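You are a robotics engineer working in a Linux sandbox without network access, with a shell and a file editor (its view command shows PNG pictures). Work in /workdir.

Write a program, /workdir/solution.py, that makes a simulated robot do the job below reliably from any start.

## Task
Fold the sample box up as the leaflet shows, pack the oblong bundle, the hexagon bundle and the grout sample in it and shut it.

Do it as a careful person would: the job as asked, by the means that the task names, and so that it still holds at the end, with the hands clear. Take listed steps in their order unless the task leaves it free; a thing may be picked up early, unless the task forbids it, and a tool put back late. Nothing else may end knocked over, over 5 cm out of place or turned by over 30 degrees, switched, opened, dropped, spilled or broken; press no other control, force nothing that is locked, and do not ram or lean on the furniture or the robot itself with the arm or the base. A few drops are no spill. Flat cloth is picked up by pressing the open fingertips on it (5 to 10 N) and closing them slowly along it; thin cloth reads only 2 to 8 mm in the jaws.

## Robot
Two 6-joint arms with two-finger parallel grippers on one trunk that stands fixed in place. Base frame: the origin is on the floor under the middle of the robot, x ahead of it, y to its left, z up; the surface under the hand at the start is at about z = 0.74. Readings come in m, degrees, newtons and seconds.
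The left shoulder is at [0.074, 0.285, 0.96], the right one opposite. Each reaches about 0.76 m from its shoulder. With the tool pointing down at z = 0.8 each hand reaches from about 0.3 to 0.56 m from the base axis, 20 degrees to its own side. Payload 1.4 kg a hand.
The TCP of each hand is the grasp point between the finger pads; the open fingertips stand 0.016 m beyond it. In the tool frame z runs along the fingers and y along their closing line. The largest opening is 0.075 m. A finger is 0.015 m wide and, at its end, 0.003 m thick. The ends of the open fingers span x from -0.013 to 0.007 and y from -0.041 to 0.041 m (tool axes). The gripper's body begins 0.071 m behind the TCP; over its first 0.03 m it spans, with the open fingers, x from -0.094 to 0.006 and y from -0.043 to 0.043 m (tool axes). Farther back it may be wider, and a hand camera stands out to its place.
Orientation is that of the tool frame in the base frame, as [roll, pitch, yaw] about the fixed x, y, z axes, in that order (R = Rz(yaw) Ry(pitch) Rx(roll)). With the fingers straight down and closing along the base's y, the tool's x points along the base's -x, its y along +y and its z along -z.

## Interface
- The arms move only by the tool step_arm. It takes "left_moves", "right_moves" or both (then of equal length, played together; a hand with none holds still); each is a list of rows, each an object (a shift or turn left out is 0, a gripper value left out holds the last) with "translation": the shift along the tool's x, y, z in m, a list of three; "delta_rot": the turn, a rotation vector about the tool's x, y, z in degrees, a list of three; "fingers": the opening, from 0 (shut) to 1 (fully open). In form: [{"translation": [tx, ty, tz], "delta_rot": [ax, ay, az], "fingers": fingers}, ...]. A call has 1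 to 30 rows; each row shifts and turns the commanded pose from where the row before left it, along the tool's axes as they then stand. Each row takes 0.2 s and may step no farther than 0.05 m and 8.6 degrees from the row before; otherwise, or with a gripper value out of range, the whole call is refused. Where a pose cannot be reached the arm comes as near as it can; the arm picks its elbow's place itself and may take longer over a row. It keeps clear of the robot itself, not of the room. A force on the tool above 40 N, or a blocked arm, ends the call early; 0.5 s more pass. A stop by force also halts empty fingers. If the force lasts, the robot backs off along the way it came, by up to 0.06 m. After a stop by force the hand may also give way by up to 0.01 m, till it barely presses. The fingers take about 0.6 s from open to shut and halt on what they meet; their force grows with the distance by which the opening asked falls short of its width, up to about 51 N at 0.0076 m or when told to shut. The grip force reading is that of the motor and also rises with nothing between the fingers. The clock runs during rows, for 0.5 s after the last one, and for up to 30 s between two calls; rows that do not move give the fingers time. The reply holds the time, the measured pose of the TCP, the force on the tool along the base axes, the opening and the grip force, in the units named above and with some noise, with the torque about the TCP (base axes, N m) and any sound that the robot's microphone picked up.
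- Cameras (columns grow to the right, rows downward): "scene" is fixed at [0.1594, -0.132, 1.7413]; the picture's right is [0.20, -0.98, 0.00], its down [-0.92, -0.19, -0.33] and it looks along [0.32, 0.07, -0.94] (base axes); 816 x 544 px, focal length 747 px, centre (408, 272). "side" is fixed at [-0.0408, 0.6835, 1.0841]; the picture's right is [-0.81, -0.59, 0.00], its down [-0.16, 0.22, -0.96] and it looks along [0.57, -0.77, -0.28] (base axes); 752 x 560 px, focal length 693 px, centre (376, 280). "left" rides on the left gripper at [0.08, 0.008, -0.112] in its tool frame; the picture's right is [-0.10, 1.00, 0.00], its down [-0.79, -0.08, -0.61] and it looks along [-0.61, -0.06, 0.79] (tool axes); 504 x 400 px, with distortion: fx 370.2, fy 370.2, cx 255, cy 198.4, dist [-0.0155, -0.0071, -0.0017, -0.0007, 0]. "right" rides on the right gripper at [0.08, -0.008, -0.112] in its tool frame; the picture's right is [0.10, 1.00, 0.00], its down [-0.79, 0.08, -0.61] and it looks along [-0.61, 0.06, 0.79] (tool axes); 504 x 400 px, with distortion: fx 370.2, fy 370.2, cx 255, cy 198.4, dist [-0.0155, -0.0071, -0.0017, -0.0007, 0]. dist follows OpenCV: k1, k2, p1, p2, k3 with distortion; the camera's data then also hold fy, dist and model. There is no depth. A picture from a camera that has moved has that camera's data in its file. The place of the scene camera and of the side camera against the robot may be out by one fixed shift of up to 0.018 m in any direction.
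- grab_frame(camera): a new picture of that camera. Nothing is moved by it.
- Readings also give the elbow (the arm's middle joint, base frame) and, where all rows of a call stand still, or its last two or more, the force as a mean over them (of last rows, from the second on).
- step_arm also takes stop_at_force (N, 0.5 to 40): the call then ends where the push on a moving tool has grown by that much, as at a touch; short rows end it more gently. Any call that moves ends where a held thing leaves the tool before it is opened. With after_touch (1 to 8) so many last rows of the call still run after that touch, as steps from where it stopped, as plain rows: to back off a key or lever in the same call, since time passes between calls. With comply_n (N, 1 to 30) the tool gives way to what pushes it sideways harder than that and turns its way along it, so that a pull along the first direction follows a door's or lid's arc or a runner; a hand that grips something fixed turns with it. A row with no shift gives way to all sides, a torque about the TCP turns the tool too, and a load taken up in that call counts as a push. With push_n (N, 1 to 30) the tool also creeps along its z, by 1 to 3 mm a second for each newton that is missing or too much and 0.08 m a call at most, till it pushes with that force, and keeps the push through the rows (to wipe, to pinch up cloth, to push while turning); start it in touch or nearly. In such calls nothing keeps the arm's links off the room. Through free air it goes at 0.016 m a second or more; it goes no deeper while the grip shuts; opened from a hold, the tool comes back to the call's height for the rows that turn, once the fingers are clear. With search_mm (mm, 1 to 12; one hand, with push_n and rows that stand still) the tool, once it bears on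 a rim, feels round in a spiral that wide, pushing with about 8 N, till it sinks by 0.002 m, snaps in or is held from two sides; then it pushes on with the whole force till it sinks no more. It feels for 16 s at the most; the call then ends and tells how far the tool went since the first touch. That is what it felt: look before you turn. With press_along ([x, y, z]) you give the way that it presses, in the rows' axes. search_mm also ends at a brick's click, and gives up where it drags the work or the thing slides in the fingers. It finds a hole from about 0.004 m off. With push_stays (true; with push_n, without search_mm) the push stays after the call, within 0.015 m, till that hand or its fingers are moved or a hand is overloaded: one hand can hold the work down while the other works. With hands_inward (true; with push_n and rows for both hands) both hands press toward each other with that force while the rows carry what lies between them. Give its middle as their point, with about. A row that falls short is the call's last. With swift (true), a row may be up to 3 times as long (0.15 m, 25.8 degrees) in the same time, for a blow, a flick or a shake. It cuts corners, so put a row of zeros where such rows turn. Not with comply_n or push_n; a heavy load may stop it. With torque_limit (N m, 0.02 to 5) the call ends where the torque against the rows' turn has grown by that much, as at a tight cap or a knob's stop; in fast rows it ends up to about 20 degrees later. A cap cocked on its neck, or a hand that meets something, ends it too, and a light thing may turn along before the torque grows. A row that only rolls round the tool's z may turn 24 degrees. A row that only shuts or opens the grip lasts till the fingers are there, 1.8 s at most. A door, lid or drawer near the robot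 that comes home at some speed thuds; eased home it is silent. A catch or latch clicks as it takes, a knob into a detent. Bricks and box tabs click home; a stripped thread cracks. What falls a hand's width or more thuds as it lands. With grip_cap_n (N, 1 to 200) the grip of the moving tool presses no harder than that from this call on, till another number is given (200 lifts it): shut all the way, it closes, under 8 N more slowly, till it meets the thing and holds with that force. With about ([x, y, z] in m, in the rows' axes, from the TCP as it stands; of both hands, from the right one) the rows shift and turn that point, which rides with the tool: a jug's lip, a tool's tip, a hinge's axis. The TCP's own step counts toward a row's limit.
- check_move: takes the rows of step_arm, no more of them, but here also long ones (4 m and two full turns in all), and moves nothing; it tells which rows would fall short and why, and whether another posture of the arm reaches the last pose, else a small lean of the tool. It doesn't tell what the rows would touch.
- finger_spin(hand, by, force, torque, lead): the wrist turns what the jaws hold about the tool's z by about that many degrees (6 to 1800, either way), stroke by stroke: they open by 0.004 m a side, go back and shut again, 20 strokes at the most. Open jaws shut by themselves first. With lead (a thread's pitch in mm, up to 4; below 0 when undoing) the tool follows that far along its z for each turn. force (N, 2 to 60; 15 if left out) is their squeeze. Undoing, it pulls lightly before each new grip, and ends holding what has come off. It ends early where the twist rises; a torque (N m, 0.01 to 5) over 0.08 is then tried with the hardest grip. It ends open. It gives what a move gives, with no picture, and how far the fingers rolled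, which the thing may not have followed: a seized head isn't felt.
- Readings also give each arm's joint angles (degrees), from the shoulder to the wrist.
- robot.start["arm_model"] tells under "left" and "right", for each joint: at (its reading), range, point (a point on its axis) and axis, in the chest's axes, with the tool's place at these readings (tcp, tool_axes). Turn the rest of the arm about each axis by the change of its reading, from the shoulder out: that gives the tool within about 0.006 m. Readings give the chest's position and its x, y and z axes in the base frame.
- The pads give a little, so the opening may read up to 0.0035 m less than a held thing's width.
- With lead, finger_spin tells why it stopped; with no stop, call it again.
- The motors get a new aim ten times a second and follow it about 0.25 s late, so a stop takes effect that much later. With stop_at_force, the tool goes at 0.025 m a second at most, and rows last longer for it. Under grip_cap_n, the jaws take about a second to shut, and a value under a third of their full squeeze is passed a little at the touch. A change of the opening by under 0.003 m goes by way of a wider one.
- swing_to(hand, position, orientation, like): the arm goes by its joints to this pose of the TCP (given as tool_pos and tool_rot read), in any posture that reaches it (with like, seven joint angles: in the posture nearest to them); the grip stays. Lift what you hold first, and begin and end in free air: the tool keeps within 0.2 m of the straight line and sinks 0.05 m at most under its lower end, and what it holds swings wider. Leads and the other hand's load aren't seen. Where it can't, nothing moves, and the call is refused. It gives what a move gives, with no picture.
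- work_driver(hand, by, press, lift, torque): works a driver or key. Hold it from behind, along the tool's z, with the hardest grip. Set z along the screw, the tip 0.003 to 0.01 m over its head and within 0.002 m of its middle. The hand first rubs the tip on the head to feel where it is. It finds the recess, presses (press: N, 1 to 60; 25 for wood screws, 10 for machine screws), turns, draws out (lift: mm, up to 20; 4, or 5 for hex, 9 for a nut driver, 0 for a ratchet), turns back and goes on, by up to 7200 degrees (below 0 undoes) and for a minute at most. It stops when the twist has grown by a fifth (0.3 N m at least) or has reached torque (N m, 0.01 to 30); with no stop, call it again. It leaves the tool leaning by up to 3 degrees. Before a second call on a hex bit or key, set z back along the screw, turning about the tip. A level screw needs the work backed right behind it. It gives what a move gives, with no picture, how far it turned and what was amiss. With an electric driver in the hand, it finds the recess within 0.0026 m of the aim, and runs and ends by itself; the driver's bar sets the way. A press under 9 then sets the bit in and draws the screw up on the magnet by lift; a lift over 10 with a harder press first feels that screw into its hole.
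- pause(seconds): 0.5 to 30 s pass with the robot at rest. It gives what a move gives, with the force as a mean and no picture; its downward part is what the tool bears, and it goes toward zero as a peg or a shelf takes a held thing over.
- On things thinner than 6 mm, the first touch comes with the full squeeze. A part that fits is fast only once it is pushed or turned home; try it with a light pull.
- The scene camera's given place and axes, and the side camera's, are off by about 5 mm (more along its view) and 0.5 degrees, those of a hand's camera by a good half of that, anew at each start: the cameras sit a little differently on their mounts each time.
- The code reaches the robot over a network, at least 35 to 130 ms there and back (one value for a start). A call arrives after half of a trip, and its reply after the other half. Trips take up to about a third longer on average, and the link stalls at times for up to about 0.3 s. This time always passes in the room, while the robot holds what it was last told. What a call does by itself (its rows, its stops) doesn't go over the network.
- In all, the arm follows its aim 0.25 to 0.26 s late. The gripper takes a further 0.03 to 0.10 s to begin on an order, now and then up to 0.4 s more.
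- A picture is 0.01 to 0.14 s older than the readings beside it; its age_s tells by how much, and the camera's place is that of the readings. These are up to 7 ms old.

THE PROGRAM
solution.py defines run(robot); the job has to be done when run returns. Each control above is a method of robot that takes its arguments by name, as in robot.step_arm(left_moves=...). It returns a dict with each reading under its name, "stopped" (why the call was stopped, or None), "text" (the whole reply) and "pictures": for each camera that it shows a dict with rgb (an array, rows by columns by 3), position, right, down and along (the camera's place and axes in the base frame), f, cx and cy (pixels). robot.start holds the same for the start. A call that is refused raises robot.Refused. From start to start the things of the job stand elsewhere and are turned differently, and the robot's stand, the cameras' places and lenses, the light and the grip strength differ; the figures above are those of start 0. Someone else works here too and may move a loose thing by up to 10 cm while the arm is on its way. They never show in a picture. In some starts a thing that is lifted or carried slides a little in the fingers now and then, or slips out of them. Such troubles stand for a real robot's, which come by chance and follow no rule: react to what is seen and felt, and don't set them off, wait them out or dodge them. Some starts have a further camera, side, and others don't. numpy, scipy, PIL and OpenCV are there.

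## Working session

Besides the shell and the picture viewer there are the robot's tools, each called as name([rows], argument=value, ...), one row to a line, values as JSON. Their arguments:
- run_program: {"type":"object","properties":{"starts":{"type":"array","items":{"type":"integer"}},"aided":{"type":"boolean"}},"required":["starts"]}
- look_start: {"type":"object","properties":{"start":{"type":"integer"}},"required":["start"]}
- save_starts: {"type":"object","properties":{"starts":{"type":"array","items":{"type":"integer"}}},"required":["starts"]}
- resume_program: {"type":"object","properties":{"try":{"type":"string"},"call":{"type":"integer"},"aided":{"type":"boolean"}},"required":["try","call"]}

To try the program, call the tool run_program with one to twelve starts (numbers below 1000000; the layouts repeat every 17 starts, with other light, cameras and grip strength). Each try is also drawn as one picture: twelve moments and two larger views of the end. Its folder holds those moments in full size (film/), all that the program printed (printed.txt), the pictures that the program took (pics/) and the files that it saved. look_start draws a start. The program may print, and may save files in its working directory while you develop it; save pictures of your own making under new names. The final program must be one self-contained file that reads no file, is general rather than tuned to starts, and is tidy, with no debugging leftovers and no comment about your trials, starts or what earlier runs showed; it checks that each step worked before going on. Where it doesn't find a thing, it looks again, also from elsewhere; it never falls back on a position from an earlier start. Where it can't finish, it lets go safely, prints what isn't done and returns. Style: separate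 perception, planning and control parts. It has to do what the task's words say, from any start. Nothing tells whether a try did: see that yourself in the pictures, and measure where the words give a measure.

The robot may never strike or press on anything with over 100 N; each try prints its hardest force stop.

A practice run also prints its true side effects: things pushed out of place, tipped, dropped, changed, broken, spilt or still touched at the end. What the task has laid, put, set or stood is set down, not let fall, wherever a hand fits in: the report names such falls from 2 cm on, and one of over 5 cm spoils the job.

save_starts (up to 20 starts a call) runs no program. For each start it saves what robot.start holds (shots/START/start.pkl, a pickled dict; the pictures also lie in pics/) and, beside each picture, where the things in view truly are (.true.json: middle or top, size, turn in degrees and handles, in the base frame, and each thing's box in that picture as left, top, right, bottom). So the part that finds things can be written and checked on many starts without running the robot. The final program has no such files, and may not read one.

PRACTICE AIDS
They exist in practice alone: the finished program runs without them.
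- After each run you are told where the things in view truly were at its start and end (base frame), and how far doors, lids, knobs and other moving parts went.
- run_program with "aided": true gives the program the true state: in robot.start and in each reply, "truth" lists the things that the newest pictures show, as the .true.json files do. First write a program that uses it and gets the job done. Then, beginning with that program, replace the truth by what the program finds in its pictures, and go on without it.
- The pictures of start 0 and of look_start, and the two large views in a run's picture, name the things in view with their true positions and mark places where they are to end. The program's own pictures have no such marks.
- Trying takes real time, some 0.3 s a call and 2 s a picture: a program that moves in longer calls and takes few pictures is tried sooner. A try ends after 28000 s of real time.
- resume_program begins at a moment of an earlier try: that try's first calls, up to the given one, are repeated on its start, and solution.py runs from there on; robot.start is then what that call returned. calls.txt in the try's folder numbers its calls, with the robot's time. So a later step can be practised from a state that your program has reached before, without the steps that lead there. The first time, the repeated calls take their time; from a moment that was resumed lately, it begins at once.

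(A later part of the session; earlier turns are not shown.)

```bash
cd /workdir/dev; wc -l *.py; cat place.py
```

```text
    20 an1.py
    42 an2.py
    17 an3.py
    20 an4.py
    26 an5.py
    29 an6.py
    25 an7.py
    27 an8.py
    13 calls.py
   206 ctl.py
    49 devh.py
    42 devj.py
    17 draw.py
    21 e1.py
    13 e10.py
    22 e11.py
    10 e12.py
    14 e13.py
     9 e14.py
    14 e15.py
    34 e16.py
    33 e17.py
    26 e18.py
    10 e19.py
    30 e2.py
    43 e20.py
    25 e3.py
    23 e4.py
    27 e5.py
    52 e6.py
    44 e7.py
    42 e8.py
    44 e9.py
    65 exp_base.py
    50 fake.py
    47 fake2.py
    66 fing.py
    56 fit0.py
   721 job.py
   155 kin.py
    12 lerr.py
    23 map1.py
    96 model.py
    10 mont.py
    20 off.py
   125 place.py
   811 plan.py
    16 plot.py
    87 replay.py
    11 rsum.py
   412 see.py
    42 shape.py
    41 sim.py
    12 t1.py
    11 t2.py
    10 t3.py
    11 t4.py
    12 t5.py
    11 t6.py
     8 t7.py
     6 t8.py
    10 t9.py
    12 tips.py
   148 track.py
    24 util.py
     9 wload.py
  4219 total


# ----------------------------------------------------------------------------- perception: patterns on level planes

LEAFLET = (0.193, 0.42, 0.265)


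def rectangle(x0, x1, y0, y1):
    return np.array([(x0, y0), (x1, y0), (x1, y1), (x0, y1)], float)


def oblong(length, width):
    return rectangle(-length / 2, length / 2, -width / 2, width / 2)


def disc(radius, corners=24):
    return radius * np.array([turn(Z, 360 * k / corners)[:2, 0] for k in range(corners)])


def level_grid(low, high, cell, height=TABLE):
    """Points on a level plane; rows follow y, columns x."""
    return np.stack(np.broadcast_arrays(*np.meshgrid(*(np.arange(a, b, cell) for a, b in zip(low, high))), height), -1)


GRID = level_grid((0, -0.7), (1.0, 0.8), 0.005)


def top_view(belief, view, grid, *images):
    """The images laid onto a grid; what the camera doesn't see is not a number."""
    pixels, depth = view.project(belief.camera(view), grid)
    return [np.where(depth > 0.02, view.sample(image, pixels), np.nan) for image in images]


def best_fit(layers, grid, yaws, allowed=True):
    """Lay patterns of weighted outlines over their maps, at every place and turn; gives the best score and its pose."""
    cell, best = grid[0, 1, 0] - grid[0, 0, 0], (-np.inf, None)
    half = int(max(np.linalg.norm(ring, axis=1).max() for _, rings in layers for ring, _ in rings) / cell) + 2
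    padded = [np.pad(np.float32(kind), half) for kind, _ in layers]
    for yaw in yaws:
        score, most = 0, 0
        for kind, (_, rings) in zip(padded, layers):
            pattern = np.zeros((2 * half + 1,) * 2, np.float32)
            for ring, weight in rings:
                cv2.fillPoly(pattern, [np.int32(16 * (ring @ turn(Z, yaw)[:2, :2].T / cell + half))], weight, shift=4)
            score, most = score + cv2.matchTemplate(kind, pattern, cv2.TM_CCORR), most + np.abs(pattern).sum()
        score = np.where(allowed, score / most, -1)
        at = np.unravel_index(score.argmax(), score.shape)
        best = max(best, (score[at], pose(turn(Z, yaw), grid[at])), key=lambda fit: fit[0])
    return best


def find_blank(belief, view):
    """Search the whole table for the flat blank; gives the share of it that was seen, and its pose."""
    tint, = top_view(belief, view, GRID, view.tint)
    rings = [ring for *_, ring in PANELS.values()]
    around = [(cv2.convexHull(np.float32(ring[:, None] + disc(0.022, 8)).reshape(-1, 2))[:, 0], -1) for ring in rings]
    return best_fit([(1.0 * (tint > 0.25) - (tint < -0.15), around + [(ring, 1) for ring in rings])], GRID, range(-180, 180, 3))


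def find_site(belief, views):
    """The table's pose and size, and the pose of the leaflet (x from its front foot to the back), or None."""
    blue, pale = np.zeros((2, *GRID.shape[:2]), bool)
    for view in views:
        tint, light = top_view(belief, view, GRID, view.tint, view.light)
        blue |= (tint < -0.27) & (light > 4.0)
        pale |= (tint > -0.16) & (light > 4.3)
    local = apply(inv(belief.box()), GRID.reshape(-1, 3))[:, :2]
    blank = np.any([EDGES.inside(i, local, 0.008) for i in range(len(PANELS))], 0).reshape(blue.shape)
    blue = cv2.morphologyEx(np.uint8(blue), cv2.MORPH_OPEN, np.ones((3, 3))) > 0
    labels = cv2.connectedComponents(cv2.dilate(np.uint8(blue | blank), np.ones((5, 5))))[1]
    patches = GRID[blue & (np.bincount(labels.ravel())[labels] > 800)]
    blue &= labels == labels[blank][0]
    table = fit_table(GRID[blue & (cv2.erode(np.uint8(blue), np.ones((3, 3))) == 0)], patches)
    half = LEAFLET[1] / 2
    rings = [(rectangle(-0.03, 0.06, -half - 0.05, half + 0.05), 1), (rectangle(0, 0.06, -half, half), -1)]
    near = np.linalg.norm(GRID - belief.box()[:3, 3], axis=2) < 0.42
    score, leaflet = best_fit([(np.where(blue | blank, 1, -1.0 * pale), rings)], GRID, range(-80, 81, 2), near)
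    return table, (leaflet if score > 0.5 else None)


def fit_table(rim, patches):
    """The rectangle around this rim, lengthened over the patches in line with it: its corner's pose and its size."""

    def fit(yaw):
        points = (rim @ turn(Z, yaw))[:, :2]
        low, high = np.percentile(points, (1, 99), axis=0)
        support = np.exp(-(np.abs(points[:, [0, 0, 1]] - [low[0], high[0], low[1]]).min(1) / 0.007) ** 2).sum()
        return support, pose(turn(Z, yaw), turn(Z, yaw) @ [high[0], low[1], TABLE]), high - low

    _, corner, (width, length) = max(map(fit, range(-50, 61)), key=lambda found: found[0])
    across, along, _ = apply(inv(corner), patches).T
    return corner, np.array([width, max(length, np.percentile(along[np.abs(across + width / 2) < width / 2], 97))])


# What each thing's top shows: for each colour, outlines where it is (+) and where it is not (-).
TOPS = {"oblong bundle": {"green": [(oblong(0.114, 0.063), -0.5), (oblong(0.102, 0.051), 1), (oblong(0.023, 0.063), 0)],
                          "white": [(oblong(0.04, 0.048), -1), (oblong(0.022, 0.051), 1)]},
        "hexagon bundle": {"white": [(oblong(0.055, 0.075), -0.4), (oblong(0.046, 0.051), -1), (oblong(0.029, 0.051), 1)],
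                           "slate": [(disc(0.028, 6), 1), (oblong(0.032, 0.06), 0)]},
        "grout sample": {"cobalt": [(disc(0.031), -0.5), (disc(0.0245), 1), (oblong(0.035, 0.017), 0)],
                         "white": [(disc(0.0245), -0.5), (oblong(0.034, 0.016), 1)]}}


def colour_maps(belief, view, grid):
    """For each colour: 1 where the grid shows it, -1 where it shows another, 0 where it is dark or unseen."""
    tint, light, green = top_view(belief, view, grid, view.tint, view.light, view.green)
    slate = (view.tint < -0.25) & (view.tint > -0.6) & (view.light > 4.0)
    bright = (np.median(view.light[slate]) if slate.sum() > 500 else 4.7) + 0.2
    letters = np.ones((int(0.004 / (grid[0, 1, 0] - grid[0, 0, 0])) // 2 * 2 + 1,) * 2)
    white = cv2.morphologyEx(np.uint8((light > bright) & (np.abs(tint) < 0.22) & (green < 0.12)), cv2.MORPH_CLOSE, letters) > 0
    masks = {"white": white, "green": green > 0.22, "cobalt": tint < -0.62,
             "slate": (tint < -0.17) & (tint > -0.62) & (green < 0.15) & ~white}
    return {colour: np.where(mask, 1, -1.0 * (light > 3.9)) for colour, mask in masks.items()}


def find_thing(belief, view, name, around, reach, base=TABLE):
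    """How well a thing's top is seen within reach of a place, and the pose of its middle."""
    height, found, yaws = ITEMS[name][2], around, np.arange(0, 180, 10)
    for cell, span in ((0.002, reach), (0.0007, 0.006)):
        grid = level_grid(found[:2] - span - 0.065, found[:2] + span + 0.065, cell, base + height)
        maps = colour_maps(belief, view, grid)
        score, frame = best_fit([(maps[colour], rings) for colour, rings in TOPS[name].items()], grid, yaws,
                                np.abs(grid - found)[..., :2].max(2) < span)
        found, yaws = frame[:3, 3], rotvec(frame[:3, :3])[2] + np.arange(-8, 9, 2)
    return score, shifted(frame, -height / 2 * Z)
```

```bash
cd /workdir/dev; cat job.py | head -330
```

```text
# ----------------------------------------------------------------------------- the job

class Trouble(Exception):
    """A piece of work went wrong; the hands are to back off before anything else is tried."""


class Surprise(Trouble):
    """Before anything was touched, things turned out to be other than planned."""


class Failure(Exception):
    """The job can't be finished."""


def other(hand):
    return HANDS[hand == "left"]


class Job:
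    def __init__(self, robot):
        self.rig = Rig(robot)
        self.belief, self.random = self.rig.belief, np.random.default_rng(1)
        self.eye = np.array(robot.start["pictures"]["scene"]["position"])
        self.things, self.packed, self.loads, self.gripping = {}, {}, {}, set()
        self.table, self.leaflet, self.whim, self.amiss = None, None, 0, False

    def scene(self):
        box = self.belief.box()
        things = {**self.things, **{name: box @ frame for name, frame in self.packed.items()}}
        scene = Scene(self.belief.arms, self.eye, self.table, self.leaflet, things, box, self.belief.angles(), self.whim,
                      self.rig.bumps)
        return scene.but(loads=dict(self.loads))

    def asking(self):
        """The scene for a plan that is to be carried out: the robot is asked whether its arms may come so near each other."""

        def allows(worker, holder):
            ways = {worker.hand: [*worker.commands[:1]] * (len(holder.commands) - 1) + [*worker.commands],
                    holder.hand: [*holder.commands] + [*holder.commands[-1:]] * (len(worker.commands) - 1)}
            return not self.rig.objects_to({hand: self.belief.box() @ np.array(way) for hand, way in ways.items()}, 10)

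        return self.scene().but(allows=allows)

    def ensure(self, what, done, act, creases=(), tries=5):
        """Do a piece of work on these creases until it is seen to be done, going another way after each try that failed."""
        self.rig.bumps = 0
        for self.whim in range(tries):
            try:
                if done():
                    return
                act()
            except Surprise as surprise:
                print("%s: %s" % (what, surprise))
                self.review()
            except Trouble as trouble:
                print("%s: %s" % (what, trouble))
                self.get_clear()
                self.belief.loosen("box", [8, 8, 2])
                for crease in {*self.belief.springy(), *creases}:
                    self.belief.loosen(crease, 20 if crease in creases else 3)
                self.inspect()
        if not done():
            raise Failure(what)

    def get_clear(self):
        """Put down what is carried, let go of what is held, and take the hands up."""
        for hand in list(self.loads):
            self.set_down(hand)
        for hand in list(self.gripping):
            self.back_off(hand)
        for apart in (0, 0.03, 0.05, 0.05):
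            stop = self.back_off(*HANDS, apart=apart)
            if self.rig.unsure and not stop:
                self.rig.regain()
            if not stop and not self.rig.unsure:
                break

    def set_down(self, hand):
        """Lower what a hand carries straight down till it stands, and let it go."""
        tool, load = self.rig.tool(hand), self.loads.pop(hand)
        balls = carried(tool[None], load)[0]
        down = raised(tool, TABLE - (balls[:, 2] - balls[:, 3]).min())
        self.rig.move(0.04, {"stop_at_force": 12}, **{hand: Step(down, -3 * Z)})
        self.back_off(hand)

    # -- looking

    def survey(self):
        """Find the cameras' true places, the blank, the table and the leaflet; with the hands aside, if need be."""
        pictures = self.rig.robot.start["pictures"]
        for aside in (None, (0.27, 0.3, 1.05), (0.25, 0.42, 1.0)):
            if aside:
                self.rig.move(**{h: pose(aim(-Z, -X), aside * np.array([1, np.sign(BASES[h][1]), 1])) for h in HANDS})
            views = [self.view(camera, None if aside else pictures[camera]) for camera in ("scene", *HANDS)]
            if not aside:
                for view in views[1:]:
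                    fit_fingers(self.belief, view, OPEN)
            share, box = find_blank(self.belief, views[0])
            self.belief.reset("box", stand_of(box) * [1000, 1000, 1], [15, 15, 2])
            borne = [fit_box(self.belief, view)[0] for view in views]
            self.report("survey %.2f %s" % (share, borne), 0, None, None)
            if share > 0.4 and borne[0] > 60:
                self.table, self.leaflet = find_site(self.belief, views)
                if self.leaflet is not None:
                    return
        raise Failure("finding the blank and the leaflet")

    def view(self, camera, picture=None):
        view, box = self.rig.view(camera, picture), self.belief.box()
        arms = [balls[0] for name, hand in self.rig.hands.items() for tool in [self.rig.tool(name)[None]]
                for balls in (hand_balls(tool, hand.width), arm_balls(hand.arm.inverse(tool)[2]))]
        things = [carried((box @ frame)[None], thing_balls(name))[0] for name, frame in self.packed.items()]
        things += [carried(self.rig.tool(hand)[None], load)[0] for hand, load in self.loads.items()]
        things += [carried(frame[None], thing_balls(name))[0] for name, frame in self.things.items() if is_inside(box, frame)]
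        view.leave_out(self.belief.camera(view), np.vstack(arms), np.vstack([np.zeros((0, 4)), *things]) + [0, 0, 0, 0.005])
        return view

    def look(self, *hands):
        """Bring the belief about the box up to date from these hands' cameras and the scene camera."""
        self.amiss = follow_box(self.belief, [self.view(camera) for camera in (*hands, "scene")])

    def review(self):
        if self.amiss or self.belief.unsure(5):
            self.inspect()

    def inspect(self):
        """Look at the box from afar with both hands' cameras, and from other sides while some of it stays unclear."""
        tried = []
        for _ in range(3):
            middles = np.array([corners.mean(0) for corners in self.belief.shape()])
            unsure = middles[EDGES.family(self.belief.unsure(5))]
            target = apply(self.belief.box(), np.vstack([middles[:1], unsure if len(unsure) else middles]).mean(0))
            scene, goals, avoid = self.scene(), {}, None
            for hand in HANDS[::1 if target[1] > 0 else -1]:
                watch = plan_watch(scene, hand, self.belief.mount(hand), target, self.rig.tool(hand), avoid, tried)
                if watch is not None:
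                    goals[hand], avoid = watch, scene.balls(hand, watch[None], OPEN)[0]
            tried += goals.values()
            try:
                self.travel(dict.fromkeys(goals, OPEN), **goals)
            except Trouble as trouble:
                print("looking at the box: %s" % trouble)
                self.get_clear()
            self.look(*HANDS)
            if not self.amiss and not self.belief.unsure(5):
                return
        for crease in self.belief.unsure(5):
            self.belief.reset(crease, self.belief.angle(crease), 4.9)

    def spot(self, view, name, around=None, reach=0.45, base=TABLE):
        """Find a thing in a view, near a place or anywhere; tells whether it was seen."""
        score, frame = find_thing(self.belief, view, name, np.array([0.5, -0.1, 0]) if around is None else around, reach, base)
        others = [np.linalg.norm((frame - known)[:2, 3]) for k, known in self.things.items() if k != name]
        self.trace_thing(view, name, score, frame)
        expected = around is not None and np.linalg.norm(frame[:2, 3] - around[:2]) < 0.015
        if score < (0.3 if expected else 0.68) or min(others, default=1) < 0.04 or self.scene().on_table(frame[:3, 3]) < -0.01:
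            return False
        if name in self.things:
            turned = rotvec(frame[:3, :3] @ self.things[name][:3, :3].T)[2]
            frame[:3, :3] = turn(Z, 0 if name == "grout sample" else wrap(2 * turned) / 2) @ self.things[name][:3, :3]
        self.things[name] = frame
        return True

    def search(self, *names):
        """Look for things from above and, if need be, with a hand's camera from one place after another."""
        for target in (None, (0.45, -0.25), (0.35, -0.12), (0.58, -0.15), (0.4, -0.42), (0.55, 0.05), (0.35, 0.2)):
            missing = [name for name in names if name not in self.things and name not in self.packed]
            if not missing:
                return
            hand = "right" if target is None or target[1] < 0.1 else "left"
            if target is not None:
                balls = self.scene().balls(other(hand), self.rig.tool(other(hand))[None], OPEN)[0]
                watch = plan_watch(self.scene(), hand, self.belief.mount(hand), np.array([*target, TABLE]), self.rig.tool(hand), balls)
                if watch is None:
                    continue
                self.travel({hand: OPEN}, **{hand: watch})
            for view in map(self.rig.view, (hand, "scene")):
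                missing = [name for name in missing if not self.spot(view, name)]
        if missing:
            raise Trouble("the " + missing[0] + " is not to be seen")

    # -- moving

    def step(self, tool, force=NONE, width=None, at=(0, 0, TIP)):
        """A step given in the box frame."""
        box = self.belief.box()
        return Step(box @ tool, box[:3, :3] @ force, at, None if width is None else width / OPEN)

    def move(self, speed, options=None, **ways):
        stop = self.rig.move(speed, options, **ways)
        if stop:
            raise Trouble("a move was stopped: " + stop)

    def travel(self, widths, **goals):
        """Take the hands through free air to these poses in the base frame, with these openings."""
        for hand in set(goals) - set(self.loads):
            scene = self.scene()
            if min(scene.room(hand, scene.balls(hand, self.rig.tool(hand)[None], self.rig.hands[hand].width))) < 0.004:
                if self.back_off(hand, least=0.035):
                    raise Trouble("the hand is not free")
        now = {h: self.rig.tool(h) for h in HANDS}
        opened = {h: max(widths.get(h, 0), self.rig.hands[h].width) for h in HANDS}
        ways = next((ways for ways in plan_travel(self.scene(), now, goals, opened, self.random) if not self.rig.objects_to(ways)), None)
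        if ways is None:
            raise Trouble("no free way")
        self.move(0.22, **{h: [Step(T, fingers=widths[h] / OPEN if h in widths else None) for T in way]
                           for h, way in ways.items()})
        for hand in goals:
            self.rig.learn_friction(hand)

    def go_alone(self, option, width, target):
        """One hand goes to where its work begins; the other gets out of the way and watches."""
        idle, box = other(option.hand), self.belief.box()
        watch = plan_watch(self.scene(), idle, self.belief.mount(idle), apply(box, target), self.rig.tool(idle), option.sweeps)
        if watch is None:
            raise Trouble("no place for the idle hand")
        self.travel({option.hand: width, idle: OPEN}, **{option.hand: box @ option.keys[0], idle: watch})
        self.confirm(idle, option.hand)

    def confirm(self, *hands):
        """Look again before touching the box: the plan holds only if it still stands about as it did."""
        stand, shape = stand_of(self.belief.box()), np.vstack(self.belief.shape())
        self.look(*hands)
        if np.linalg.norm((stand_of(self.belief.box()) - stand) * [1, 1, 0.002]) > 0.025:
            raise Surprise("the box is not where it was")
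        if np.linalg.norm(np.vstack(self.belief.shape()) - shape, axis=1).max() > 0.016:
            raise Surprise("the box is not bent as it seemed")

    def expect(self, angles, spread):
        for crease, angle in angles.items():
            self.belief.reset(crease, angle, spread)

    def back_off(self, *hands, least=0.025, apart=0.0):
        """Ease off and rise, straight up or so far away from the other hand."""
        ways, tools = {}, {hand: self.rig.tool(hand) for hand in HANDS}
        up = max(least, *(TABLE + HOVER - apply(tools[hand], [0, 0, TIP])[2] for hand in hands))
        for hand in hands:
            away = unit((apply(tools[hand], -0.1 * Z) - apply(tools[other(hand)], -0.1 * Z)) * [1, 1, 0] + 0.2 * BASES[hand] * Y)
            eased = Step(tools[hand], fingers=min(self.rig.hands[hand].width / OPEN + 0.3, 1) if hand in self.gripping else None)
            ways[hand] = [eased] * 3 + [Step(shifted(tools[hand], up * Z * (tools[hand][2, 3] < 1.05) + apart * away))]
        self.gripping -= set(hands)
        return self.rig.move(0.12, {"grip_cap_n": 200}, **ways)

    # -- folding

    def lift(self, crease):
        """Stand across the crease, nip the flat panel's cut edge and roll it up, so that a finger fits under it."""
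        fold, (cost, option) = FOLDS[crease], plan_lift(self.scene(), crease)
        self.report("lift " + crease, cost, option, None)
        if option is None:
            raise Trouble("no way to lift the " + crease)
        hand, level = option.hand, turn(np.cross(fold.outward, Z), 3) @ option.keys[1][:3, :3]
        inner = np.array([0, -np.sign(level[:, 1] @ fold.outward) * OPEN / 2, TIP])

        def stand(roll, width, press=0.0, up=0.0, asked=None, spread=0.0):
            tool = straddling(level, fold.outward, option.made_of + up * Z, roll, width)
            return self.step(tool, -press * Z, asked, inner * [1, width / OPEN * (1 - 2 * spread), 1])

        def nip(press):
            self.move(0.03, **{hand: [stand(-3, OPEN, up=-0.003), stand(-3, OPEN, press, spread=0.2)]})
            self.gripping.add(hand)
            self.move(0.03, {"grip_cap_n": 16}, **{hand: [stand(-3, 0.069, press, asked=0.048, spread=0.2)] * 6})
            self.move(0.1, **{hand: [stand(fold.roll, 0.066, press)] * 3})
            self.check("rolled")
            caught = self.rig.hands[hand].width > 0.0495 and self.rig.hands[hand].squeeze > 2.5
            if caught:
                self.rig.wait(3)
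            self.move(0.1, {"grip_cap_n": 200}, **{hand: [stand(fold.roll, 0.066, 10, asked=OPEN), stand(fold.roll, OPEN)]})
            self.gripping.discard(hand)
            return caught

        self.go_alone(option, OPEN, fold.edge)
        self.move(0.12, **{hand: stand(-3, OPEN, up=0.014)})
        self.look(hand)
        press = NIP_PRESS
        for nips in range(4):
            self.move(0.12, **{hand: stand(-3, OPEN, up=0.014)})
            self.rig.settle(hand)
            try:
                caught = nip(press)
            except Trouble as trouble:
                if "force" not in str(trouble):
                    raise
                caught, press = False, press - 4
            self.move(0.1, {"grip_cap_n": 200}, **{hand: stand(10, OPEN, up=0.035, asked=OPEN)})
            self.gripping.discard(hand)
            self.expect({"top": 4} if crease == "front" else {}, 2)
            self.expect({fold.panel: 9 + 7 * caught}, 11)
            self.belief.loosen("box", [2, 2, 0.7])
            self.look(hand, other(hand))
            unsure = fold.panel in self.belief.unsure(5)
            if nips > 0 if unsure else not is_flat(self.belief.angles(), crease, 0.019 if crease == "front" else 0.013):
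                break
        self.back_off(hand)
        self.review()

    def raise_edge(self, crease):
        self.arrange(crease, lambda scene: plan_lift(scene, crease)[0], 1.0)
        self.lift(crease)

    def take_hold(self, worker, holder, width=0.0, press=True):
        box = self.belief.box()
        self.travel({worker.hand: width, holder.hand: 0.0}, **{option.hand: box @ option.keys[0] for option in (worker, holder)})
        self.confirm(worker.hand, holder.hand)
        down = holder.keys[1]
        self.move(0.12, **{holder.hand: self.step(raised(down, 0.012)), worker.hand: self.step(worker.keys[0])})
        self.move(0.04, **{holder.hand: [self.step(raised(down, -0.003)), self.step(down, -HOLD_PRESS * Z)] if press else
                           [self.step(down), self.step(holder.keys[2])]})

    def stroke(self, speed, worker, holder, steps, lax=False):
        """The worker goes through these steps, or with lax as far as it can; the holder bears most of their sideways push."""
        ways = {worker.hand: steps}
        if holder:
            held = self.rig.hands[holder.hand].last
            ways[holder.hand] = [Step(held.tool, step.force * [-0.75, -0.75, 0] + held.force[2] * Z) for step in steps]
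        for _ in range(4):
            stop = self.rig.move(speed, **ways)
            if not stop or lax and "left the tool" not in stop:
                return
            if "left the tool" not in stop and "force on the tool" not in stop:
                break
            ways = {hand: way[-1:] for hand, way in ways.items()}
        raise Trouble("a move was stopped: " + stop)

    def drive(self, worker, holder, steps, along, stride=0.012, most=13.0, extra=NONE):
        """Work along the steps stride by stride, adding to their force whatever keeps the hand on its way."""
        hand, along = worker.hand, self.belief.box()[:3, :3] @ along
        points = np.array([apply(step.tool, step.at) for step in steps])
```

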